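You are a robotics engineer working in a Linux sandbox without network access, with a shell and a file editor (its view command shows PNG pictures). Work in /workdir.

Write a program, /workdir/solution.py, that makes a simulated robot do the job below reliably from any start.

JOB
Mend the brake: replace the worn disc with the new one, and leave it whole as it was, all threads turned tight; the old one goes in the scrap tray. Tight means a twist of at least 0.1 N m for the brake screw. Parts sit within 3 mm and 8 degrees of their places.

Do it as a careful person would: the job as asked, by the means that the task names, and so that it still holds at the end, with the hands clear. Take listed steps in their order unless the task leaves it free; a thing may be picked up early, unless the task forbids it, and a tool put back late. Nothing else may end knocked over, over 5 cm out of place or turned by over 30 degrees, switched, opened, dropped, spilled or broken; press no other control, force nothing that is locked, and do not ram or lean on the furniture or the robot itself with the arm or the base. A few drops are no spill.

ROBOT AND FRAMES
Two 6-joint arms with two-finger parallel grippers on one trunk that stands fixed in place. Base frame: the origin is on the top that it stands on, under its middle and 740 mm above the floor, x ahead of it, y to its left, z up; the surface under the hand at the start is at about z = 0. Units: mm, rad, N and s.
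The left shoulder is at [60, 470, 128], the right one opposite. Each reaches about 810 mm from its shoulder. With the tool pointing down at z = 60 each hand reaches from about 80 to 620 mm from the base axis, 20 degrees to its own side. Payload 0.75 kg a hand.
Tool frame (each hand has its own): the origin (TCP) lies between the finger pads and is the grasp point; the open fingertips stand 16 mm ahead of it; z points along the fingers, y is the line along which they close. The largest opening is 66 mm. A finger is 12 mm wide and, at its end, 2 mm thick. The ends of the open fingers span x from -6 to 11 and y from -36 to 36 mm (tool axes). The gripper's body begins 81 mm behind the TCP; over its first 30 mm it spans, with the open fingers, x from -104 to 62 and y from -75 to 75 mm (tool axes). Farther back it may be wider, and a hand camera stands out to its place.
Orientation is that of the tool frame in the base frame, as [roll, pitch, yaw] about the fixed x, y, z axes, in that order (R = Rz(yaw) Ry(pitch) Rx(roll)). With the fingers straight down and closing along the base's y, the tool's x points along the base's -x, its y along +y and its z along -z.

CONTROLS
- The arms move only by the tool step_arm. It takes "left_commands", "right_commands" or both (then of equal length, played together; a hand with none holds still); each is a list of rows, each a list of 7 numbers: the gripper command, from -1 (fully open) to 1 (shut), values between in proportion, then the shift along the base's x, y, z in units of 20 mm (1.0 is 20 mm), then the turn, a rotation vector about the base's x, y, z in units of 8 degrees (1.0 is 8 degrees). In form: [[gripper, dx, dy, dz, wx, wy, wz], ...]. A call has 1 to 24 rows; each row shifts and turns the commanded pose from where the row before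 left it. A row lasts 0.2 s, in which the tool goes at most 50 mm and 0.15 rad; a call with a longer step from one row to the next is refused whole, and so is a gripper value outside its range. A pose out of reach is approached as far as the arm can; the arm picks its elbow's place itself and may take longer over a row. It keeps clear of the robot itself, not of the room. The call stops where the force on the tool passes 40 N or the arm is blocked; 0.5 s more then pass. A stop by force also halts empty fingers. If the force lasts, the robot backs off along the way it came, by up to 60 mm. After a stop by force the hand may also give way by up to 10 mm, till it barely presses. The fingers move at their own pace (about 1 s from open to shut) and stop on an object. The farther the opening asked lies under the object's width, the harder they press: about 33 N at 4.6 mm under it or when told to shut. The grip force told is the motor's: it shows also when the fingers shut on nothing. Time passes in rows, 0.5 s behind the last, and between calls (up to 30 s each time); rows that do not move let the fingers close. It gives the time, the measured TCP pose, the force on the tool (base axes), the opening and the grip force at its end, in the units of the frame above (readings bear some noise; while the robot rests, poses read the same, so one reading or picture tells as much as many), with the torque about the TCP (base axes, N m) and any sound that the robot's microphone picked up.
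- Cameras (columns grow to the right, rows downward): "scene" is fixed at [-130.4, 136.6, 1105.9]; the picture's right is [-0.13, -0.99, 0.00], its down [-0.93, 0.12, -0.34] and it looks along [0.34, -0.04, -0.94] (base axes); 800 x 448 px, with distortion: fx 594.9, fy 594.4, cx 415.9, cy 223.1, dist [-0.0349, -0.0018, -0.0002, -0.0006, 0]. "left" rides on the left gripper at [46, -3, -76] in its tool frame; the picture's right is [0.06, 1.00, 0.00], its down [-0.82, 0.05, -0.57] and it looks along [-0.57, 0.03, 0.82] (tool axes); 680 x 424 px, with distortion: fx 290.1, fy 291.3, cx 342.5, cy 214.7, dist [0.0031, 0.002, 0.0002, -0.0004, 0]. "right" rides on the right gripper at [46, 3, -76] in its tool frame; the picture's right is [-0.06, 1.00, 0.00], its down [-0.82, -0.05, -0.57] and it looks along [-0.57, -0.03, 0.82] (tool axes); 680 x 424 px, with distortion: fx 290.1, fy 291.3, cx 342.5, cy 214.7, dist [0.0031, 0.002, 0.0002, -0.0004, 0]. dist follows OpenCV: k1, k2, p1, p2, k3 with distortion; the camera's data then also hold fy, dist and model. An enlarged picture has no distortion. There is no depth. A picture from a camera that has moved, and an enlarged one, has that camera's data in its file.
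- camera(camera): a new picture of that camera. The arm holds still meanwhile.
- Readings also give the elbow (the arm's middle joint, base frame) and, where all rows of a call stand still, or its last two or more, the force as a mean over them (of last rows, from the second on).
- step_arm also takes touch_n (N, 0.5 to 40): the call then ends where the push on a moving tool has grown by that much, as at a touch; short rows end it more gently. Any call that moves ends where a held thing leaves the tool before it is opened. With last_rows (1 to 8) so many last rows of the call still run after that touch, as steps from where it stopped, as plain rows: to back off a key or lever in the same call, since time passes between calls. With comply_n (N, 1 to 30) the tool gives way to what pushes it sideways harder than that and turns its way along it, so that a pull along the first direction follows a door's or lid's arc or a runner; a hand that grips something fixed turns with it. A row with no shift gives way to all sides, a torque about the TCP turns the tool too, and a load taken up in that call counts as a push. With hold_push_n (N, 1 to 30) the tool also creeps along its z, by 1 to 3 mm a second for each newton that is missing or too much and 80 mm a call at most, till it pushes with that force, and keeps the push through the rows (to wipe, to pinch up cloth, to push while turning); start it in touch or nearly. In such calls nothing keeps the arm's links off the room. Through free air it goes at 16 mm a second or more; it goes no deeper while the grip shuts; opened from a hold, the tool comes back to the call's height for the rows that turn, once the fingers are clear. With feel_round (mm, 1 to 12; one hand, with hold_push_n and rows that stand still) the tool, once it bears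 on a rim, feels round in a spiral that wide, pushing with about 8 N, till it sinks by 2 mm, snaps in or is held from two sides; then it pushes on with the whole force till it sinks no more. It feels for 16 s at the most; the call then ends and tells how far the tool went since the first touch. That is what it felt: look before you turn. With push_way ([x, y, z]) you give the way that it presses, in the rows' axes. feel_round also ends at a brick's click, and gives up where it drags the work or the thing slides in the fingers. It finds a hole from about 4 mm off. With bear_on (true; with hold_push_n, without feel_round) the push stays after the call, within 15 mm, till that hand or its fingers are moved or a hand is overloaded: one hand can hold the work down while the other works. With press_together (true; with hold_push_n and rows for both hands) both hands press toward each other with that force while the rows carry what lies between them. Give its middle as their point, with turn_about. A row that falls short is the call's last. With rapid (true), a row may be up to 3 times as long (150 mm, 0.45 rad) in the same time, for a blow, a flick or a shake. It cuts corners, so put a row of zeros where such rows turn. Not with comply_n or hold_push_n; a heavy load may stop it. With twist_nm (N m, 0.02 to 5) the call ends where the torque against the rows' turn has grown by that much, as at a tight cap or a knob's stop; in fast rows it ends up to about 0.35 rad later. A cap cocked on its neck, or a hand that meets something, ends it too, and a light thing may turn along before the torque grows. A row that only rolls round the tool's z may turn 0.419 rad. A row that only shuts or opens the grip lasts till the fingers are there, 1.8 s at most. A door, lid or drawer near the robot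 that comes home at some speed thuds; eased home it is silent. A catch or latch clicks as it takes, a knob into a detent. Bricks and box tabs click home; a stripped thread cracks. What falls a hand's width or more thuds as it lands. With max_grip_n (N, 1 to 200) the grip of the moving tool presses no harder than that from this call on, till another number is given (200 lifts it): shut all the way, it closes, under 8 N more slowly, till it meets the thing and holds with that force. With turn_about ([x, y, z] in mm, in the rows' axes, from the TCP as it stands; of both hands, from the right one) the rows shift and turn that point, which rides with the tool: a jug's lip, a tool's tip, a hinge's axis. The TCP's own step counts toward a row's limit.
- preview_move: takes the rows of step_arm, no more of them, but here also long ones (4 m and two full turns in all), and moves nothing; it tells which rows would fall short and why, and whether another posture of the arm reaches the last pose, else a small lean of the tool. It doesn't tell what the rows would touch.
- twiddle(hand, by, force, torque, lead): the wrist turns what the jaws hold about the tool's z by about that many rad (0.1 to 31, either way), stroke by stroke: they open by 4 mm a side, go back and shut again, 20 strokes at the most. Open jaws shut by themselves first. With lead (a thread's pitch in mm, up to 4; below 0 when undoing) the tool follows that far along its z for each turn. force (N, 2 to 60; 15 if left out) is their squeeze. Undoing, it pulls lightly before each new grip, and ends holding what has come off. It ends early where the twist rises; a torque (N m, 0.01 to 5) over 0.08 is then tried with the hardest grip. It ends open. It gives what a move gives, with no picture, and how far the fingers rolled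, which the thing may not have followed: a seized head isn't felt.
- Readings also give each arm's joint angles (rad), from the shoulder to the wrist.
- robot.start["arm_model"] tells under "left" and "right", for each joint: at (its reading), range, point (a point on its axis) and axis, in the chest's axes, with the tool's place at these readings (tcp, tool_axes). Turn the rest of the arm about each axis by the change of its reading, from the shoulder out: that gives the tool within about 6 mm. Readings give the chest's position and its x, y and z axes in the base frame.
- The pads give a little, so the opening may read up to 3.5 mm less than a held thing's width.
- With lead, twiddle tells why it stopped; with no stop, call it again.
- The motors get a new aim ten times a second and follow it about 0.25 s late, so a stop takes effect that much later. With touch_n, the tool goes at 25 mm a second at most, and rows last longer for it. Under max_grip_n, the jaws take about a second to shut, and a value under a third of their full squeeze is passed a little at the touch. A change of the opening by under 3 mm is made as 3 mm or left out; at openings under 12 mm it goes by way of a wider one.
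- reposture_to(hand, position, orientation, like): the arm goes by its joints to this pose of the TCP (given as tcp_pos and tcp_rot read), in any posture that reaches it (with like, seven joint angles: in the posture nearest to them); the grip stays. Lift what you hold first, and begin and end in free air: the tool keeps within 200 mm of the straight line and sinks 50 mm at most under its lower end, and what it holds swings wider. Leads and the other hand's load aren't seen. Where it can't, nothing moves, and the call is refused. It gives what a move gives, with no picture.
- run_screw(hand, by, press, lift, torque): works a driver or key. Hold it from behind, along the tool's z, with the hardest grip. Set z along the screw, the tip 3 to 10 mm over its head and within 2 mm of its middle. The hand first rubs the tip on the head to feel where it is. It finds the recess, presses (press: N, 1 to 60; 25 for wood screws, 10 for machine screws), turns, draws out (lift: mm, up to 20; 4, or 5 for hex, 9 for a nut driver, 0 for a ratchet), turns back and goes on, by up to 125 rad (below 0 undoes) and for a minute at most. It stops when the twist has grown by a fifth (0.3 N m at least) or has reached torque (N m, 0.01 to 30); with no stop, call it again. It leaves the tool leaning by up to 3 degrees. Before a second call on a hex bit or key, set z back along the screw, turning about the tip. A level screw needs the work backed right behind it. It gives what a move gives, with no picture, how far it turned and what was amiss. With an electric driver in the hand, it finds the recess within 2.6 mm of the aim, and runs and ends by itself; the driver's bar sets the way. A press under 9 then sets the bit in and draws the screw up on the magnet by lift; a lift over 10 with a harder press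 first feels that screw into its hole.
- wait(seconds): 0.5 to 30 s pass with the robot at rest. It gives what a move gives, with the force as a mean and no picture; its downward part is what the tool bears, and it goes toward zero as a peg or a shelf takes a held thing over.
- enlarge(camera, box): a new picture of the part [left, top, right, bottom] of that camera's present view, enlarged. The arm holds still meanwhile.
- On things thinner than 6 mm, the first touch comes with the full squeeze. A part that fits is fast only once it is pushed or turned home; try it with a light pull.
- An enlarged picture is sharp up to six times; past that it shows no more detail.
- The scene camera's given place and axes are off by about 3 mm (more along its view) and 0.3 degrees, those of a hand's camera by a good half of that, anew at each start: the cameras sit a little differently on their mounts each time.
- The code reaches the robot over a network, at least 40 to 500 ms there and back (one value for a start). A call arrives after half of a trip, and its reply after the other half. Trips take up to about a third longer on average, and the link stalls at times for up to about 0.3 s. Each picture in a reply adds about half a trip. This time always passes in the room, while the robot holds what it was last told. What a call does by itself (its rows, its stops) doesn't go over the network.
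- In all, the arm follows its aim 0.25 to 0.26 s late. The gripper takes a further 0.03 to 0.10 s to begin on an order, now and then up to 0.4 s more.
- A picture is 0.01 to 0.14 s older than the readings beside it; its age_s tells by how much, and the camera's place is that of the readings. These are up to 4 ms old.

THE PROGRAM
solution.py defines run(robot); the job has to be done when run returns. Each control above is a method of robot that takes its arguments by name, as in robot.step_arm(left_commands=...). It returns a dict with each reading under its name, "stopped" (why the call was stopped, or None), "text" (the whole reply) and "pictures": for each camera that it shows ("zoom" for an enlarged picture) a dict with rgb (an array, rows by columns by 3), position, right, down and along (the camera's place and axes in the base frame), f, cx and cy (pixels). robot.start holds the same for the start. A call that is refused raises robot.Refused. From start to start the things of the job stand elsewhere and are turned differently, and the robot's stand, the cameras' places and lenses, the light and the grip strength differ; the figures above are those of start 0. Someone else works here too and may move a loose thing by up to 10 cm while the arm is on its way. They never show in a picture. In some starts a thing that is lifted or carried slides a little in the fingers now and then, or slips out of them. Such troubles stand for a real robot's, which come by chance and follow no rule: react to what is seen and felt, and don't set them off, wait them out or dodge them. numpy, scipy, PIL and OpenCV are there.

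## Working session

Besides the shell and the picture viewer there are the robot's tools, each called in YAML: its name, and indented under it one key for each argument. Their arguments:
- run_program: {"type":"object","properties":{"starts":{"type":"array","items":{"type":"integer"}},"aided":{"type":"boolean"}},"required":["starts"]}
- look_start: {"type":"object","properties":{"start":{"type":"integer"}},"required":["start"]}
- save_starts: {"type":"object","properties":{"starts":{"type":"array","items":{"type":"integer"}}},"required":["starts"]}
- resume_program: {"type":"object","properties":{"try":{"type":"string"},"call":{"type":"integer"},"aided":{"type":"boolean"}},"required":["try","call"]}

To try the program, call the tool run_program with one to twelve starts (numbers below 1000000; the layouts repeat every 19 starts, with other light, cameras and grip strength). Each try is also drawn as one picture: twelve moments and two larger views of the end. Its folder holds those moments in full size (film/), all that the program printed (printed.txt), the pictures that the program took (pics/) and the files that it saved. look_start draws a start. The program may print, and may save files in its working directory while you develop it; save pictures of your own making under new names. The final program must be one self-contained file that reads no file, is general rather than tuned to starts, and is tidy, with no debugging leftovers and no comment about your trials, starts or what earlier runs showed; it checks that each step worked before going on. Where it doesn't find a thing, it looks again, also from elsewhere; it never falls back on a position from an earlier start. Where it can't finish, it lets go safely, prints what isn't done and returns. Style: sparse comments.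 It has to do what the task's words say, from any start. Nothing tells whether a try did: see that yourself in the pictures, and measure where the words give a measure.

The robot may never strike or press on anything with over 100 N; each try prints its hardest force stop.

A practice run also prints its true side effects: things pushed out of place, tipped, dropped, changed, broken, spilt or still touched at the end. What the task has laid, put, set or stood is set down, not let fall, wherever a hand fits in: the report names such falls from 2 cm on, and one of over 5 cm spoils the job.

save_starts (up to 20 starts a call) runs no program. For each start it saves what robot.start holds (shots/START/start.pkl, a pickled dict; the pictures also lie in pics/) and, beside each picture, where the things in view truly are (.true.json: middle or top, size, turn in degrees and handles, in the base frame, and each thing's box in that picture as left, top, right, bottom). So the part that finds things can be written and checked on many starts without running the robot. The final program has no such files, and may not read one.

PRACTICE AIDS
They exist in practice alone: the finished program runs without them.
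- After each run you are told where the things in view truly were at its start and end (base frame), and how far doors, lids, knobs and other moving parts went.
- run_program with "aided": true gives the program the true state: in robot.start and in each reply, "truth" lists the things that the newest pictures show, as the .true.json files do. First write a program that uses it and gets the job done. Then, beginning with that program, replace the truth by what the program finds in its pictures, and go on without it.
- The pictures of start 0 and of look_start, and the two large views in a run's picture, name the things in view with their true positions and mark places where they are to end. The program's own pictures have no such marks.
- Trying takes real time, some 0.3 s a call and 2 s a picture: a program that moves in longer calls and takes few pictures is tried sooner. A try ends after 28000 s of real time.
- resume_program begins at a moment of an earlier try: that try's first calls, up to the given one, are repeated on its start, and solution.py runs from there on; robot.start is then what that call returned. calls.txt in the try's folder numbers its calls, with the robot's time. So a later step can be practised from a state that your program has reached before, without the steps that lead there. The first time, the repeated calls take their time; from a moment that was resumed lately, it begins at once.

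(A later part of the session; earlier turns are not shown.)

```bash
cd /workdir; cat mk.sh; wc -l dev/*.py; cat dev/v_core.py
```

```text
#!/bin/sh
# usage: mk.sh "prelude" files...
pre="$1"; shift
cd /workdir/dev; (cat v_core.py arm.py note.py models.py dbg.py; echo "$pre"; cat "$@") > ../solution.py; cd /tmp; python -c "import sys; sys.path.insert(0,'/workdir'); sys.dont_write_bytecode=True; import solution"
   298 dev/arm.py
    89 dev/bench.py
    38 dev/dbg.py
    81 dev/dv.py
    97 dev/job0.py
    10 dev/lay.py
    91 dev/models.py
    13 dev/mont.py
    17 dev/note.py
    65 dev/screw.py
   206 dev/screws.py
     9 dev/t1.py
    13 dev/t10.py
    38 dev/t11.py
     9 dev/t12.py
    15 dev/t13.py
    22 dev/t14.py
    13 dev/t15.py
    12 dev/t16.py
    27 dev/t17.py
    20 dev/t18.py
     9 dev/t19.py
    33 dev/t2.py
    34 dev/t20.py
    11 dev/t21.py
    25 dev/t22.py
    15 dev/t23.py
    14 dev/t24.py
    20 dev/t25.py
    10 dev/t3.py
    14 dev/t4.py
    30 dev/t5.py
    36 dev/t6.py
    17 dev/t7.py
    13 dev/t8.py
     8 dev/t9.py
   407 dev/v_core.py
    30 dev/x1.py
    13 dev/x10.py
    33 dev/x11.py
    21 dev/x12.py
    29 dev/x13.py
    21 dev/x14.py
    17 dev/x15.py
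    67 dev/x16.py
    34 dev/x16a.py
    37 dev/x17.py
    22 dev/x17a.py
    27 dev/x18.py
    66 dev/x19.py
    36 dev/x2.py
    16 dev/x20.py
    33 dev/x3.py
    26 dev/x4.py
    25 dev/x5.py
    51 dev/x6.py
    28 dev/x7.py
    28 dev/x8.py
    21 dev/x9.py
    46 dev/x_lib.py
  2606 total
import cv2
import numpy as np
from scipy.spatial import ConvexHull
from scipy.spatial.transform import Rotation

# ---------------------------------------------------------------- geometry

UP = np.array([0.0, 0.0, 1.0])


def pose(p=(0, 0, 0), R=None):
    T = np.eye(4)
    T[:3, 3] = p
    if R is not None:
        T[:3, :3] = R
    return T


def rot(v):
    return Rotation.from_rotvec(v).as_matrix()


def rotvec(R):
    return Rotation.from_matrix(R[:3, :3]).as_rotvec()


def flat(x, y, z, yaw=0.0):
    return pose((x, y, z), rot((0, 0, yaw)))


def inv(T):
    return pose(-T[:3, :3].T @ T[:3, 3], T[:3, :3].T)


def apply(T, X):
    return np.asarray(X, float) @ T[:3, :3].T + T[:3, 3]


def unit(v):
    return v / (np.linalg.norm(v, axis=-1, keepdims=True) + 1e-12)


def wrap(a, period=2 * np.pi):
    return (a + period / 2) % period - period / 2


def raised(T, by):
    return pose(by * UP) @ T


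def backed(T, by):
    return T @ pose(-by * UP)


def rolled(T, by):
    return T @ flat(0, 0, 0, by)


def spun(T, point, by):
    """T turned about the vertical through a point of its own."""
    at = pose(apply(T, point))
    return at @ flat(0, 0, 0, by) @ inv(at) @ T


def facing(T, way):
    """T turned about its own z till its x points along way as nearly as it can."""
    x, y, _ = way @ T[:3, :3]
    return rolled(T, np.arctan2(y, x))


def heading(T):
    return np.arctan2(T[1, 0], T[0, 0])


def lean(T):
    return np.degrees(np.arccos(min(1.0, abs(T[2, 2]))))


# ---------------------------------------------------------------- shapes


def circle(r, z, x=0.0, y=0.0, n=48):
    a = np.arange(n) * 2 * np.pi / n
    return np.c_[x + r * np.cos(a), y + r * np.sin(a), np.full(n, z)]


def oblong(a, b, z):
    return np.array([[a, b, z], [-a, b, z], [-a, -b, z], [a, -b, z]], float)


class Solid:
    """A convex piece: it gives an outline and hides what lies behind it."""

    def __init__(self, name, points, weight=1.0):
        hull = ConvexHull(np.vstack(points))
        self.name, self.weight = name, weight
        self.points = hull.points[hull.vertices]
        self.planes = np.unique(hull.equations.round(5), axis=0)

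    def outline(self, eye_T):
        P = apply(eye_T, self.points)
        if P[:, 2].min() < 3:
            return None
        flat_points = (P[:, :2] / P[:, 2:] * 1000).astype(np.float32)
        order = cv2.convexHull(flat_points, returnPoints=False).ravel()
        return self.points[np.r_[order, order[0]]]

    def hides(self, eye, X, grow):
        a = self.planes[:, :3] @ eye + self.planes[:, 3] - grow
        b = (X - eye) @ self.planes[:, :3].T
        t = -a / np.where(np.abs(b) < 1e-9, 1e-9, b)
        enter = np.where(b < 0, t, 0).max(1)
        leave = np.where(b >= 0, t, 9).min(1)
        return (enter < leave) & (enter < 1 - (2 * max(grow, 0) + 0.3) / np.linalg.norm(X - eye, axis=1))


class Rim:
    """An edge drawn on a body, closed unless told otherwise."""

    def __init__(self, name, points, weight=1.0, closed=True):
        self.name, self.weight = name, weight
        self.points = np.vstack([points, points[:1]]) if closed else np.array(points, float)

    def outline(self, eye_T):
        return self.points if apply(eye_T, self.points)[:, 2].min() > 3 else None


def drum(name, r, z0, z1, x=0.0, bevel=0.0, weight=1.0, n=48):
    return Solid(name, [circle(r - c, z, x, n=n) for c, z in
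                        ((0, z0), (0, z1 - bevel), (bevel, z1))], weight)


def slab(name, a, b, z0, z1, bevel=0.0, weight=1.0):
    return Solid(name, [oblong(a - c, b - c, z) for c, z in
                        ((bevel, z0), (0, z0 + bevel), (0, z1 - bevel), (bevel, z1))], weight)


def rounded(a, b, r, z):
    return np.vstack([circle(r, z, *corner[:2], n=16)[(4 * k + np.arange(5)) % 16]
                      for k, corner in enumerate(oblong(a - r, b - r, z))])


def lozenge(z, less=0.0):
    return np.vstack([circle(25 - less, z, n=64), circle(10 - less, z, 34), circle(10 - less, z, -34)])


# ---------------------------------------------------------------- pictures


class View:
    """A picture with its lens; T is the camera's pose."""

    def __init__(self, pic):
        self.rgb = np.ascontiguousarray(pic["rgb"][..., :3]).astype(np.uint8)
        self.h, self.w = self.rgb.shape[:2]
        self.f = np.array([pic["f"], pic.get("fy", pic["f"])], float)
        self.c = np.array([pic["cx"], pic["cy"]], float)
        self.dist = np.array(pic.get("dist", np.zeros(5)), float)
        axes = np.c_[pic["right"], pic["down"], pic["along"]]
        self.T = pose(pic["position"], Rotation.from_matrix(axes).as_matrix())
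        self.tone = cv2.GaussianBlur(np.sqrt(self.rgb.astype(np.float32) * 255 + 800), (0, 0), 0.7)
        self.blind = np.zeros((self.h, self.w), np.uint8)

    def project(self, P):
        P = np.atleast_2d(P)
        x, y = (P[:, :2] / np.maximum(P[:, 2:], 1e-3)).T
        k1, k2, p1, p2, k3 = self.dist
        r = np.minimum(x * x + y * y, 3.0)
        s = 1 + r * (k1 + r * (k2 + r * k3))
        return np.c_[x * s + 2 * p1 * x * y + p2 * (r + 2 * x * x),
                     y * s + p1 * (r + 2 * y * y) + 2 * p2 * x * y] * self.f + self.c

    def rays(self, uv):
        uv = np.atleast_2d(uv).astype(float)
        P = np.c_[(uv - self.c) / self.f, np.ones(len(uv))]
        for _ in range(5):
            P[:, :2] += (uv - self.project(P)) / self.f
        return P

    def pixels(self, X):
        return self.project(apply(inv(self.T), X))

    def on_level(self, uv, z):
        d = self.rays(uv) @ self.T[:3, :3].T
        return self.T[:3, 3] + d * ((z - self.T[2, 3]) / np.minimum(d[:, 2], -1e-3))[:, None]

    def inside(self, uv, margin=0):
        ok = np.all((uv >= margin) & (uv <= np.array([self.w, self.h]) - 1 - margin), axis=1)
        at = uv[ok].round().astype(int)
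        ok[ok] = self.blind[at[:, 1], at[:, 0]] == 0
        return ok

    def sample(self, image, uv):
        maps = uv.astype(np.float32).reshape(len(uv), -1, 2)
        out = cv2.remap(image, maps, None, cv2.INTER_LINEAR, borderMode=cv2.BORDER_REPLICATE)
        return out.reshape(uv.shape[:-1] + image.shape[2:])


def edge_points(view, T, body, others=(), gap=6.0):
    """Visible points on the edges of a body at pose T in the camera's frame."""
    X, D, owner = [], [], []
    for i, piece in enumerate(body):
        loop = piece.outline(T) if piece.weight else None
        if loop is None:
            continue
        P = apply(T, loop)
        step = np.linalg.norm(np.diff(P[:, :2] / P[:, 2:], axis=0), axis=1) * view.f[0]
        run = np.r_[0, np.cumsum(step)]
        n = int(np.clip(run[-1] / gap, 12, 260))
        at = (np.arange(n) + 0.5) * run[-1] / n
        k = np.searchsorted(run, at) - 1
        d = loop[k + 1] - loop[k]
        X.append(loop[k] + d * ((at - run[k]) / step[k])[:, None])
        D.append(unit(d))
        owner.append(np.full(n, i))
    if not X:
        return np.zeros((0, 3)), np.zeros((0, 2)), np.zeros((0, 2)), np.zeros(0, int)
    X, D, owner = np.vstack(X), np.vstack(D), np.concatenate(owner)
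    uv = view.project(apply(T, X))
    keep = view.inside(uv, 4)
    for To, pieces, grow in [(T, body, -0.15)] + [(To, b, 0.6) for To, b in others]:
        eye, Xo = inv(To)[:3, 3], apply(inv(To) @ T, X)
        for i, piece in enumerate(pieces):
            if isinstance(piece, Solid) and keep.any():
                test = keep & ((owner != i) | (pieces is not body))
                keep[test] = ~piece.hides(eye, Xo[test], grow)
    X, D, owner, uv = X[keep], D[keep], owner[keep], uv[keep]
    t = unit(view.project(apply(T, X + 0.05 * D)) - uv)
    return X, uv, np.c_[t[:, 1], -t[:, 0]], owner


def edge_profiles(view, uv, normal, reach):
    """Edge strength at half-pixel steps along each normal."""
    s = np.arange(-2 * reach - 2, 2 * reach + 3) * 0.5
    along = np.c_[-normal[:, 1], normal[:, 0]]
    line = uv[:, None] + s[None, :, None] * normal[:, None]
    tone = sum(view.sample(view.tone, line + k * along[:, None]) for k in (-1.5, 0, 1.5)) / 3
    change = tone[:, 2:] - tone[:, :-2]
    grey = change.mean(2, keepdims=True)
    return s[1:-1], np.sqrt((grey ** 2).sum(2) + 3 * ((change - grey) ** 2).sum(2))


def nearest_edges(view, uv, normal, reach):
    s, g = edge_profiles(view, uv, normal, int(np.ceil(reach)))
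    mid = g[:, 1:-1]
    peak = (mid >= g[:, :-2]) & (mid > g[:, 2:])
    merit = peak * mid / (mid + 12) * np.exp(-0.5 * (s[1:-1] / (0.7 * reach)) ** 2)
    k, rows = merit.argmax(1) + 1, np.arange(len(uv))
    a, b, c = g[rows, k - 1], g[rows, k], g[rows, k + 1]
    offset = s[k] + 0.25 * (a - c) / np.minimum(a - 2 * b + c, -1e-6)
    return offset, np.where(merit.max(1) > 0, b, 0.0)


def fit_pose(views, body, T0, spread, others=(), reaches=(6, 4, 3, 2, 2), pivot=(0, 0, 0)):
    """Refine a body's pose on its edges; others are (pose, body) pairs that may hide it.

    spread: how far (mm, degrees; the body's axes) the pose may lie from T0.
    Gives the pose, the share of edge points that match, and their count.
    """
    T, pivot = T0.copy(), np.array(pivot, float)
    hold = 1 / np.r_[spread[:3], np.radians(spread[3:])] ** 2
    share, count = 0.0, 0
    for reach in reaches:
        rows = []
        for view in views:
            into = inv(view.T)
            X, uv, normal, owner = edge_points(view, into @ T, body, [(into @ To, b) for To, b in others])
            if len(X):
                offset, strength = nearest_edges(view, uv, normal, reach)
                trust = np.array([p.weight for p in body])[owner] * np.clip((strength - 1.5) / 6, 0, 1)
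                rows.append((view, X, uv + offset[:, None] * normal, normal, trust))
        if not rows:
            return T, 0.0, 0
        trust = np.concatenate([row[4] for row in rows])
        for _ in range(4):
            J, r = [], []
            for view, X, found, normal, _ in rows:
                Tc = inv(view.T) @ T
                P = apply(Tc, X)
                r.append(((found - view.project(P)) * normal).sum(1))
                nf = normal * view.f / P[:, 2:]
                g = np.c_[nf, -(nf * P[:, :2]).sum(1) / P[:, 2]] @ Tc[:3, :3]
                J.append(np.c_[g, np.cross(X - pivot, g)])
            J, r = np.vstack(J), np.concatenate(r)
            w = trust / (1 + (r / max(0.5, reach / 4)) ** 2) ** 2 * 0.5
            E = inv(T) @ T0
            back = np.r_[apply(E, pivot) - pivot, rotvec(E)]
            d = np.linalg.solve(J.T @ (J * w[:, None]) + np.diag(hold), J.T @ (w * r) + hold * back)
            R = rot(d[3:])
            T = T @ pose(d[:3] + pivot - R @ pivot, R)
        near = np.concatenate([np.maximum(1.0, 0.3 * view.f[0] / apply(inv(view.T) @ T, X)[:, 2]) for view, X, *_ in rows])
        good = (np.abs(r) < near) & (trust > 0.05)
        share, count = good.mean(), int(good.sum())
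    return T, share, count


def edge_maps(view, shrink, border):
    """For eight directions, how clearly an edge runs across each place."""
    tone = cv2.resize(view.tone, None, fx=1 / shrink, fy=1 / shrink, interpolation=cv2.INTER_AREA)
    blind = cv2.resize(view.blind, tone.shape[1::-1], interpolation=cv2.INTER_NEAREST) > 0
    gx, gy = cv2.Sobel(tone, cv2.CV_32F, 1, 0) / 8, cv2.Sobel(tone, cv2.CV_32F, 0, 1) / 8
    xx, xy, yy = (gx * gx).sum(2), (gx * gy).sum(2), (gy * gy).sum(2)
    maps = []
    for a in np.arange(8) * np.pi / 8:
        power = xx * np.cos(a) ** 2 + xy * np.sin(2 * a) + yy * np.sin(a) ** 2
        clear = (power / (xx + yy + 1e-3)) ** 3 * power / (power + 40)
        clear[blind] = 0.15
        maps.append(np.pad(cv2.GaussianBlur(clear.astype(np.float32), (0, 0), 0.7), border, constant_values=0.15))
    return maps


def search_pose(view, body, guesses, others, reach, pivot, keep=4):
    """The likeliest poses of a body within reach (mm) of one of the guesses."""
    into = inv(view.T)
    centre = apply(into @ guesses[0], pivot)
    scale = view.f[0] / max(centre[2], 20)
    shrink = max(1.0, scale / 1.1)
    n = int(min(80, reach * scale / shrink + 2))
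    maps, found = edge_maps(view, shrink, n + 1), []
    rest = [(into @ To, b) for To, b in others]
    for guess in guesses:
        for depth in np.arange(-(reach // 14), reach // 14 + 1) * 9:
            T = pose(unit(centre) * depth) @ into @ guess
            _, uv, normal, owner = edge_points(view, T, body, rest, 2.5 * shrink)
            weights = np.array([piece.weight for piece in body])[owner]
            bins = (np.arctan2(normal[:, 1], normal[:, 0]) * 8 / np.pi).round().astype(int) % 8
            score = np.zeros((2 * n + 1, 2 * n + 1), np.float32)
            for (u, v), k, w in zip(((uv + 0.5) / shrink).astype(int) + 1, bins, weights):
                score += w * maps[k][v:v + 2 * n + 1, u:u + 2 * n + 1]
            for _ in range(2):
                _, best, _, at = cv2.minMaxLoc(score)
                shift = np.r_[(np.array(at) - n) * shrink / view.f * apply(T, pivot)[2], 0]
                found.append((best / (weights.sum() + 10), view.T @ pose(shift) @ T))
                cv2.circle(score, at, 4, 0, -1)
    return [T for _, T in sorted(found, key=lambda f: -f[0])[:keep]]


def locate(view, body, guesses, spread, others=(), reach=0, pivot=(0, 0, 0)):
    """Search for a body near the guesses and fit it."""
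    px = view.f[0] / max(apply(inv(view.T) @ guesses[0], pivot)[2], 20)
    steps = [r for r in (24, 16, 11, 8, 6) if r < 2.5 * px] + [4, 3, 2, 2]
    starts = guesses[:1] + search_pose(view, body, guesses, others, reach, pivot) if reach else guesses
    return best_fit(fit_pose([view], body, T, spread, others, steps, pivot) for T in starts)


def best_fit(fits):
    return max(fits, key=lambda fit: fit[1] * fit[2] ** 0.4)


def silhouette(view, T, body):
    T, mask = inv(view.T) @ T, np.zeros((view.h, view.w), np.uint8)
    for piece in body:
        loop = piece.outline(T) if isinstance(piece, Solid) else None
        if loop is not None:
            uv = np.clip(view.project(apply(T, loop)), -4000, 4000)
            cv2.fillConvexPoly(mask, (uv * 16).round().astype(np.int32), 1, shift=4)
    return mask


def colour_mask(view, kind):
    r, g, b = cv2.GaussianBlur(view.rgb, (0, 0), 0.7).astype(np.float32).transpose(2, 0, 1) + 4
    mask = {"green": lambda: (g > 1.35 * r) & (g > 1.12 * b) & (g > 20),
            "red": lambda: (r > 2.1 * g) & (r > 2.1 * b) & (r > 35),
            "blue": lambda: (b > 1.3 * g) & (b > 1.7 * r) & (b > 35),
            "orange": lambda: (r > 1.31 * g) & (r < 2.1 * g) & (g > 1.12 * b) & (r > 35),
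            "dark": lambda: np.maximum(r, b) < 0.55 * np.median(g)}[kind]()
    return (mask & (view.blind == 0)).astype(np.uint8)


def patches(view, kind, z, least, most):
    """Middles and long axes of the patches of a colour whose area at height z lies between two sizes."""
    mask = cv2.morphologyEx(colour_mask(view, kind), cv2.MORPH_CLOSE, np.ones((3, 3)))
    count, labels, stats, _ = cv2.connectedComponentsWithStats(mask)
    for k in range(1, count):
        if stats[k, 4] < 6:
            continue
        rows, columns = np.nonzero(labels == k)
        X = view.on_level(np.c_[columns, rows], z)
        depth = apply(inv(view.T), X)[:, 2]
        area = depth ** 3 / view.f.prod() / (view.T[2, 3] - z)
        if least < area.sum() < most:
            spread = np.cov(X[:, :2].T, aweights=area)
            yield flat(*np.average(X[:, :2], 0, area), 0, 0.5 * np.arctan2(2 * spread[0, 1], spread[0, 0] - spread[1, 1]))


class Camera:
    def __init__(self, robot, side):
        self.robot, self.side = robot, side
        self.lens = View(robot.start["pictures"][side])

    @property
    def eye(self):
        return self.lens.T

    def picture(self, around=None, margin=1.15):
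        """A new picture, enlarged on some points if they are given."""
        if around is None:
            view = View(self.robot.camera(camera=self.side)["pictures"][self.side])
        else:
            size = np.array([self.lens.w, self.lens.h])
            uv = np.clip(self.lens.project(apply(inv(self.eye), around)), 0, size)
            box = size * np.clip((np.ptp(uv, axis=0) / size).max() * margin, 1 / 6, 1.0)
            corner = np.clip((uv.max(0) + uv.min(0) - box) / 2, 0, size - box)
            reply = self.robot.enlarge(camera=self.side, box=[int(x) for x in np.r_[corner, corner + box]])
            view = View(reply["pictures"]["zoom"])
        view.T = self.eye
        return view
```

```bash
cd /workdir; cat dev/arm.py dev/models.py
```

```text
# ---------------------------------------------------------------- arms

JOINTS = [0, 1, 3, 4, 5, 6]
FRICTION_BAND = np.array([6, 13, 5, 4, 3, 6]) * 1e-3
DROOP = np.array([0, -10, -6, 0, -2, 0]) * 1e-3
STIFFNESS = np.array([80, 220, 220, 20, 40, 10]) * 1e3  # N mm per rad
SWING = (-1.08, 1.32)  # beyond this the shoulder meets the trunk
OPEN = 66.0
TIP = 17.0  # the pads' reach ahead of the tool point
FINGERTIPS = np.array([0, 0, TIP])
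UPPER, FORE, WRIST, KINK = 305.94, 300.0, 200.0, 0.1974  # link lengths; the upper arm's bend


class Failed(Exception):
    """A step did not work."""


def hand_pose(tip, yaw):
    """The tool pointing down with its fingertips at tip and its camera toward yaw."""
    return flat(*tip, yaw) @ pose(FINGERTIPS, np.diag([1.0, -1.0, -1.0]))


def leaning(point, toward, tilt, inset):
    """A hand that leans toward an azimuth about its closing line, with the camera on the high side
    (tilt > 0) or the low one. The fingers' lowest corner is level with point, inset past it."""
    way = np.array([np.cos(toward), np.sin(toward), 0])
    R = rot(abs(tilt) * np.cross(UP, way)) @ hand_pose((0, 0, 0), toward + np.pi * (tilt >= 0))[:3, :3]
    return pose(point + inset * way - R @ (-1.8 if tilt >= 0 else 8.55, 0, TIP), R)


def tip_of(T):
    return apply(T, FINGERTIPS)


def finger_points(width, heights):
    """Points on the fingers' skin at some distances from their tips."""
    s = np.array(heights, float)[:, None]
    u, v = np.array([[0, .25, .5, .75, 1, 1, 1, .75, .5, .25, 0, 0], [0, 0, 0, 0, 0, .5, 1, 1, 1, 1, 1, .5]])
    x = (-1.8 - 0.33 * s) * (1 - u) + (8.55 + 0.2 * s) * u
    one = np.stack([x, width / 2 + np.minimum(1.65 + 0.45 * s, 32) * v, TIP - s + 0 * u], -1).reshape(-1, 3)
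    return np.vstack([one, one * (1, -1, 1)])


BODY_POINTS = np.array([(x, y, z) for x in np.linspace(-104, 62, 9) for y in np.linspace(-75, 75, 9) for z in (-81, -111)])


def finger_edges(width):
    line = np.array([[-10.4, 2.5, -9], [-1.8, 0, 16], [8.55, 0, 16], [8.55, 1.65, 16], [13.5, 12.6, -9]])
    return [Rim("finger", (line + (0, width / 2, 0)) * (1, side, 1), closed=False) for side in (1, -1)]


def finger_bulk(width):
    corners = np.array([[-1.9, -0.2, 16.2], [8.7, -0.2, 16.2], [8.7, 1.9, 16.2], [-1.9, 1.9, 16.2],
                        [-20, 3, -45], [21, 3, -45], [21, 30, -45], [-20, 30, -45]])
    root = np.array([[x, y, z] for x in (-20, 22) for y in (3, 32) for z in (-36, -52)])
    return [Solid("finger", [(c + (0, width / 2, 0)) * (1, side, 1)]) for side in (1, -1) for c in (corners, root)]


class Arm(Camera):
    """One arm. Poses given to it are true ones; offset holds what its readings miss."""

    def __init__(self, robot, side):
        super().__init__(robot, side)
        model = robot.start["arm_model"][side]
        chest = pose(robot.start["chest position"], Rotation.from_matrix(np.transpose(robot.start["chest axes"])).as_matrix())
        self.zero = np.array(model["at"])[JOINTS]
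        self.limits = np.array(model["range"])[JOINTS]
        self.points = apply(chest, np.array(model["point"])[JOINTS])
        self.axes = unit(np.array(model["axis"])[JOINTS]) @ chest[:3, :3].T
        self.home = chest @ pose(model["tcp"], Rotation.from_matrix(np.transpose(model["tool_axes"])).as_matrix())
        self.spin = np.sign(self.axes[5] @ self.home[:3, 2])
        self.offset = np.zeros(6)
        self.bias = DROOP.copy()
        self.opening = OPEN
        self.focus = FINGERTIPS
        self.load, self.hold = None, None  # the thing in the hand, and its pose there
        self.take(robot.start)
        self.aim = self.read
        self.rest = hand_pose((280, 0.96 * self.points[0, 1], 310), np.pi)
        self.calibrate()

    def forward(self, q, jacobian=False):
        T, points, axes = np.eye(4), [], []
        for p, a, R in zip(self.points, self.axes, rot(self.axes * (q - self.zero)[:, None])):
            points.append(apply(T, p))
            axes.append(T[:3, :3] @ a)
            T = T @ pose(p - R @ p, R)
        T = T @ self.home
        if jacobian:
            return T, np.vstack([np.cross(axes, T[:3, 3] - np.array(points)).T, np.transpose(axes)])
        return T

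    def solve(self, T, q):
        q = np.array(q, float)
        for _ in range(40):
            now, J = self.forward(q, True)
            e = np.r_[T[:3, 3] - now[:3, 3], rotvec(T[:3, :3] @ now[:3, :3].T)]
            if np.abs(e).max() < 1e-5:
                break
            step = np.linalg.lstsq(J, e, rcond=None)[0]
            q += step * min(1.0, 0.4 / np.abs(step).max())
        return q

    def take(self, reply):
        self.reply, s = reply, self.side
        self.read = pose(reply[s + "_tcp_pos"], Rotation.from_euler("xyz", reply[s + "_tcp_rot"]).as_matrix())
        self.q = self.solve(self.read, np.array(reply[s + "_joint angles"])[JOINTS])
        self.width = reply[s + "_grip_width"]
        self.force = np.array(reply.get(s + "_mean force", reply[s + "_ft_force"]))
        self.twist = np.array(reply[s + "_torque"]) @ self.read[:3, 2]
        self.stopped = reply["stopped"]

    @property
    def true(self):
        return self.forward(self.q + self.offset)

    @property
    def tip(self):
        return tip_of(self.true)

    @property
    def eye(self):
        return self.true @ self.mount

    @property
    def neutral(self):
        """The command under which no joint is pushed either way."""
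        return self.forward(self.q + self.bias)

    @property
    def leverage(self):
        """How the working point and the tool's axes move with each joint."""
        T, J = self.forward(self.q + self.offset, True)
        J[:3] += np.cross(J[3:].T, T[:3, :3] @ self.focus).T
        return J

    def correct(self, T):
        self.offset = self.solve(T, self.q + self.offset) - self.q

    def joints_for(self, T):
        return self.solve(T, self.q + self.offset) - self.offset

    def reach(self, T, spare=0.0):
        """Joint readings for a pose, or None where it is too near the arm's limits."""
        x, y, h = T[:3, 3] - WRIST * T[:3, 2] - self.points[1]
        r, azimuth = np.hypot(x, y), np.arctan2(y, x)
        d, swing = np.hypot(r, h), self.axes[0, 2] * azimuth
        if not (SWING[0] + spare < swing - self.offset[0] < SWING[1] - spare and 150 < d < 592 - 300 * spare):
            return None
        upper = np.arctan2(r, h) - np.arccos((UPPER ** 2 + d * d - FORE ** 2) / (2 * UPPER * d))
        fore = np.arctan2(r, h) + np.arccos((FORE ** 2 + d * d - UPPER ** 2) / (2 * FORE * d))
        R = rot((0, -fore, 0)) @ rot((0, 0, -azimuth)) @ T[:3, :3]
        q = np.array([swing, upper - KINK, fore - upper + KINK, self.spin * np.arctan2(R[1, 2], R[0, 2]),
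                      np.arccos(np.clip(R[2, 2], -1, 1)), self.spin * np.arctan2(R[2, 1], -R[2, 0])]) - self.offset
        q[5] = wrap(q[5])
        free = np.all((q > self.limits[:, 0] + 0.08 + spare) & (q < self.limits[:, 1] - 0.08 - spare))
        return q if free and q[4] > 0.27 + spare else None

    def stance(self, point, focus, roll=0.0, spare=0.02):
        """The most upright pose within reach that brings a point of the tool to a place."""
        for tilt in np.radians(np.arange(0, 40, 0.5)):
            for toward in np.radians(np.arange(0, 360, 10)):
                R = leaning(np.zeros(3), toward, tilt, 0)[:3, :3]
                T = pose(point - R @ focus, R)
                for q in (self.reach(T, spare), self.reach(rolled(T, 1), spare)):
                    if q is not None:
                        R = self.forward(np.r_[q[:5], roll * self.spin] + self.offset)[:3, :3]
                        return pose(point - R @ focus, R)
        raise Failed("a place is out of reach")

    def play(self, aims, **options):
        """Send one row for each aim (a commanded pose, or a pair of it and an opening)."""
        for first in range(0, len(aims), 24):
            rows = []
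            for aim in aims[first:first + 24]:
                if isinstance(aim, tuple):
                    aim, self.opening = aim
                turn = np.degrees(rotvec(aim[:3, :3] @ self.aim[:3, :3].T)) / 8
                row = [1 - 2 * self.opening / OPEN, *(aim[:3, 3] - self.aim[:3, 3]) / 20, *turn]
                rows.append([round(float(x), 6) for x in row])
                self.aim = aim
            self.take(self.robot.step_arm(**{self.side + "_commands": rows}, **options))
            note(self)  # DEV
            if self.stopped:
                self.aim = self.read
                return False
            if "out of reach" in self.reply["text"]:
                self.aim = self.neutral
                return False
        return True

    def line(self, start, end, pace=35.0, turn=0.13):
        shift, v = end[:3, 3] - start[:3, 3], rotvec(end[:3, :3] @ start[:3, :3].T)
        n = int(max(1, np.ceil(np.linalg.norm(shift) / pace), np.ceil(np.linalg.norm(v) / turn)))
        return [pose(start[:3, 3] + shift * k / n, rot(v * k / n) @ start[:3, :3]) for k in range(1, n + 1)]

    def move(self, T, pace=35.0, **options):
        q = self.joints_for(T)
        lead = FRICTION_BAND * np.clip((q - self.q) / 0.01, -1, 1) * 0.8
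        aims = self.line(self.aim, self.forward(q + self.bias + lead), pace)
        before = self.q
        if not self.play(aims + aims[-1:] * (len(aims) > 1), **options):
            return False
        if not options:
            self.bias += np.clip(q - self.q, -0.015, 0.015) * 0.4 * (np.abs(q - before) > 0.03)
        return True

    def follow(self, poses, **options):
        """Go through close-set poses, leading each joint across its friction band."""
        aims, last = [self.aim], self.q + self.offset
        for T in poses:
            q = self.solve(T, last)
            lead = FRICTION_BAND * np.clip((q - last) / 0.004, -1, 1) * 0.7
            aims += self.line(aims[-1], self.forward(q - self.offset + self.bias + lead))
            last = q
        return self.play(aims[1:] + aims[-1:], **options)

    def begin(self):
        """Go to the waiting place by a move that also fixes the commanded pose."""
        self.aim = self.rest
        angles = Rotation.from_matrix(self.rest[:3, :3]).as_euler("xyz")
        self.take(self.robot.reposture_to(hand=self.side, position=self.rest[:3, 3].tolist(), orientation=angles.tolist(),
                                          like=np.insert(self.reach(self.rest), 2, 0).tolist()))

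    def route(self, T, level):
        """Poses on the way to T by the joints, with the hand and its load kept above level."""
        load = [apply(self.hold, self.load.corners)] if self.load else []
        points = np.vstack([finger_points(self.opening, [0]), BODY_POINTS, *load])

        def lifted(P):
            return raised(P, max(0, level - apply(P, points)[:, 2].min()))

        first, last = self.joints_for(lifted(self.true)), self.reach(lifted(T), -0.03)
        if last is None:
            return None
        n = int(2 + np.abs(last - first)[:5].max() / 0.12 + abs(last - first)[5] / 0.5)
        return [(q, lifted(self.forward(q + self.offset))) for q in np.linspace(first, last, n)]

    def travel(self, T, level=135.0, pace=35.0):
        route = self.route(T, level)
        if route is None:
            return False
        aims = [self.aim]
        for q, P in route:
            aims += self.line(aims[-1], self.forward(self.solve(P, q + self.offset) - self.offset + self.bias), pace)
        return self.play(aims[1:] + aims[-1:]) and self.move(T, pace)

    def grip(self, opening, **options):
        self.play([(self.aim, opening)], **options)
        return self.width

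    def miss(self, T):
        """How far the working point (mm) and the tool's axes (degrees) are from a pose."""
        now = self.true
        return apply(T, self.focus) - apply(now, self.focus), np.degrees(rotvec(T[:3, :3] @ now[:3, :3].T))

    def settle(self, T, across=0.6, along=1.0, angle=0.8, tries=14):
        """Bring the hand to a pose in free air, leading each joint across its friction band."""
        for n in range(tries):
            d, a = self.miss(T)
            slack = 1 + max(0, n - tries / 2) / tries * 2
            if np.hypot(*d[:2]) < across * slack and abs(d[2]) < along * slack and np.abs(a).max() < angle * slack:
                note(self, n, d, a)  # DEV
                return True
            scale = 1 / np.r_[across, across, along, np.radians([angle] * 3)]
            J, e = self.leverage * scale[:, None], np.r_[d, np.radians(a)] * scale
            best = None
            for code in range(1, 64):
                used = [j for j in range(6) if code >> j & 1]
                step = np.linalg.lstsq(J[:, used], e, rcond=None)[0]
                cost = np.sum((J[:, used] @ step - e) ** 2) + np.sum((J[:, used] * 0.0015) ** 2)
                if best is None or cost < best[0]:
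                    best = cost, used, step
            step = np.zeros(6)
            step[best[1]] = best[2]
            wanted, way = self.q + step, np.sign(step)
            push = self.forward(wanted + self.bias + way * FRICTION_BAND)
            before = self.q
            if not self.play(self.line(self.aim, push)):
                return False
            short = np.clip(wanted - self.q, -0.012, 0.012)
            stuck = (way != 0) & (np.abs(self.q - before) < 0.001)
            self.bias += np.where(way != 0, 0.5 * short + stuck * way * 0.001, 0.3 * short)
        note(self, "unsettled", *self.miss(T))  # DEV
        return False

    def picture(self, around=None, margin=1.15):
        view = super().picture(around, margin)
        view.blind = cv2.dilate(silhouette(view, self.true, finger_bulk(self.width)), np.ones((7, 7)))
        return view

    def calibrate(self):
        """Find where the camera really sits from the outline of the open fingers."""
        T, share, _ = fit_pose([self.lens], finger_edges(self.width), self.read, (4, 4, 4, 0.01, 0.01, 0.01),
                               reaches=(24, 16, 10, 6, 4, 3, 2))
        self.mount = inv(T if share > 0.7 else self.read) @ self.lens.T


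# ---------------------------------------------------------------- things

PITCH = 34.0  # from the shaft to each screw
HEAD_TOP, THREAD = 103.0, 4.0
FRAME = [slab("base", 60, 50, 2, 12, 0.6), slab("body", 30, 30, 12, 66, 2, 0), slab("top", 45, 31, 66, 76, 0.6)]
COVER = [Solid("plate", [lozenge(84), lozenge(92)]), Solid("flange", [lozenge(92), lozenge(98.5), lozenge(99, .5)]),
         drum("boss", 19, 99, 112, bevel=1), Rim("hole", circle(5.5, 112)),
         *(drum("head", 5.3, 99, 105, x, 1, 0.0) for x in (PITCH, -PITCH))]
HEAD = [drum("head", 5.3, 99, 103, bevel=1.1), Rim("top", circle(4.2, 103.05))]
WHOLE = FRAME + [drum("disc", 23, 76, 84)] + COVER
DISC = [drum("disc", 23, -4, 4), Rim("core", circle(14, 4.05)), Rim("hole", oblong(7.4, 7.4, 4.05))]
TRAY = [Solid("tray", [rounded(62.3, 52.3, 7.5, z) for z in (0, 25.3)]),
        Rim("brim", rounded(62.3, 52.3, 7.5, 25.35)), Rim("inside", rounded(60.1, 50.1, 5.5, 25.35))]


def squarish(r, z, power=2.7):
    points = circle(1, 0, n=40)
    return points * r / (np.abs(points) ** power).sum(1, keepdims=True) ** (1 / power) + z * UP


# The driver's frame: the origin at its tip, z toward its handle, x up as it lies.
DRIVER = [Solid("shaft", [circle(r, z, n=24) for z, r in ((0, 0.7), (3, 2.5), (6, 3), (103, 3))]),
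          Solid("collar", [squarish(r, z) for z, r in ((101.8, 7), (104, 10.6), (107, 12), (111, 12.1), (117, 11.1))]),
          Solid("waist", [squarish(10.9, z) for z in (112, 130)], 0),
          Solid("grip", [squarish(r, z) for z, r in ((126.1, 11.8), (136, 13.5), (146, 14.75), (156, 15), (187, 15.1),
                                                     (195, 14.6), (199, 13.3), (202, 8.2), (203.6, 4))]),
          Rim("band", squarish(11.9, 126)), Rim("band", squarish(15.2, 186.8))]


def driver_guesses(view):
    """Poses in which the handle's blue collar, dark grip and blue end all fall on their colours."""
    blue, dark = colour_mask(view, "blue"), colour_mask(view, "dark")
    marks = [(z, blue) for z in (108, 114, 120, 191, 195, 199)] + [(z, dark & ~blue) for z in range(134, 184, 8)]
    for patch in patches(view, "blue", 30, 80, 2200):
        for at in (114, 195):
            poses = [flat(*patch[:2, 3], 24, yaw) @ pose((at, 0, 0), np.c_[UP, (0, 1, 0), (-1, 0, 0)])
                     for yaw in np.radians(np.arange(0, 360, 3))]
            uv = view.pixels(np.vstack([apply(T, [(6, 0, z) for z, _ in marks]) for T in poses]))
            hits = [mask[round(v), round(u)] if seen else 0.4
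                    for (u, v), seen, (_, mask) in zip(uv, view.inside(uv), marks * len(poses))]
            score = np.reshape(hits, (len(poses), -1)).mean(1)
            best = np.argmax(sum(np.roll(score, k) for k in range(-4, 5)))
            if score[best] > 0.6:
                yield poses[best]


class Thing:
    """Something to be found and handled; T is its pose as last seen."""

    def __init__(self, name, body, pivot, spread, turns, guesses, least=0.6):
        self.name, self.body, self.pivot, self.spread = name, body, np.array(pivot, float), spread
        self.turns, self.guesses, self.least = turns, guesses, least
        points = np.vstack([piece.points for piece in body])
        low, high = points.min(0), points.max(0)
        self.corners = np.array([np.where([k & 1, k & 2, k & 4], high, low) for k in range(8)])
        self.T = None

    @property
    def middle(self):
        return apply(self.T, self.pivot)

    def off(self, T, point):
        return np.linalg.norm(apply(T, self.pivot) - point)

    def fit(self, view, guesses, reach, others=(), turns=(0,)):
        """The thing's pose near one of the guesses, or None where the picture doesn't bear it out."""
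        T, share, count = best_fit(locate(view, self.body, [spun(guess, self.pivot, turn) for turn in np.radians(turns)],
                                          self.spread, others, reach, self.pivot) for guess in guesses)
        log("  fit", self.name, "%.2f %d" % (share, count), apply(T, self.pivot), apply(T, self.pivot) - apply(guesses[0], self.pivot), np.degrees(rotvec(inv(guesses[0]) @ T)))  # DEV
        return T if share > self.least and count > 20 else None


def by_colour(kind, z, least, most, up=0.0):
    return lambda view: (raised(T, up) for T in patches(view, kind, z, least, most))


def block(T, top, a=0.0, b=0.0, r=0.0, x=0.0, y=0.0):
    """A rounded box that stands on the table, for keeping clear of things."""
    return (*apply(T, (x, y, 0))[:2], heading(T), a, b, r, top)


def gaps(points, blocks):
    """Distance of points (..., 3) from the nearest block."""
    x, y, yaw, a, b, r, top = np.array(blocks).T
    dx, dy = points[..., :1] - x, points[..., 1:2] - y
    u, v = np.abs(dx * np.cos(yaw) + dy * np.sin(yaw)) - a, np.abs(dy * np.cos(yaw) - dx * np.sin(yaw)) - b
    side = np.hypot(np.maximum(u, 0), np.maximum(v, 0)) + np.minimum(np.maximum(u, v), 0) - r
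    over = points[..., 2:] - top
    return (np.hypot(np.maximum(side, 0), np.maximum(over, 0)) + np.minimum(np.maximum(side, over), 0)).min(-1)
```

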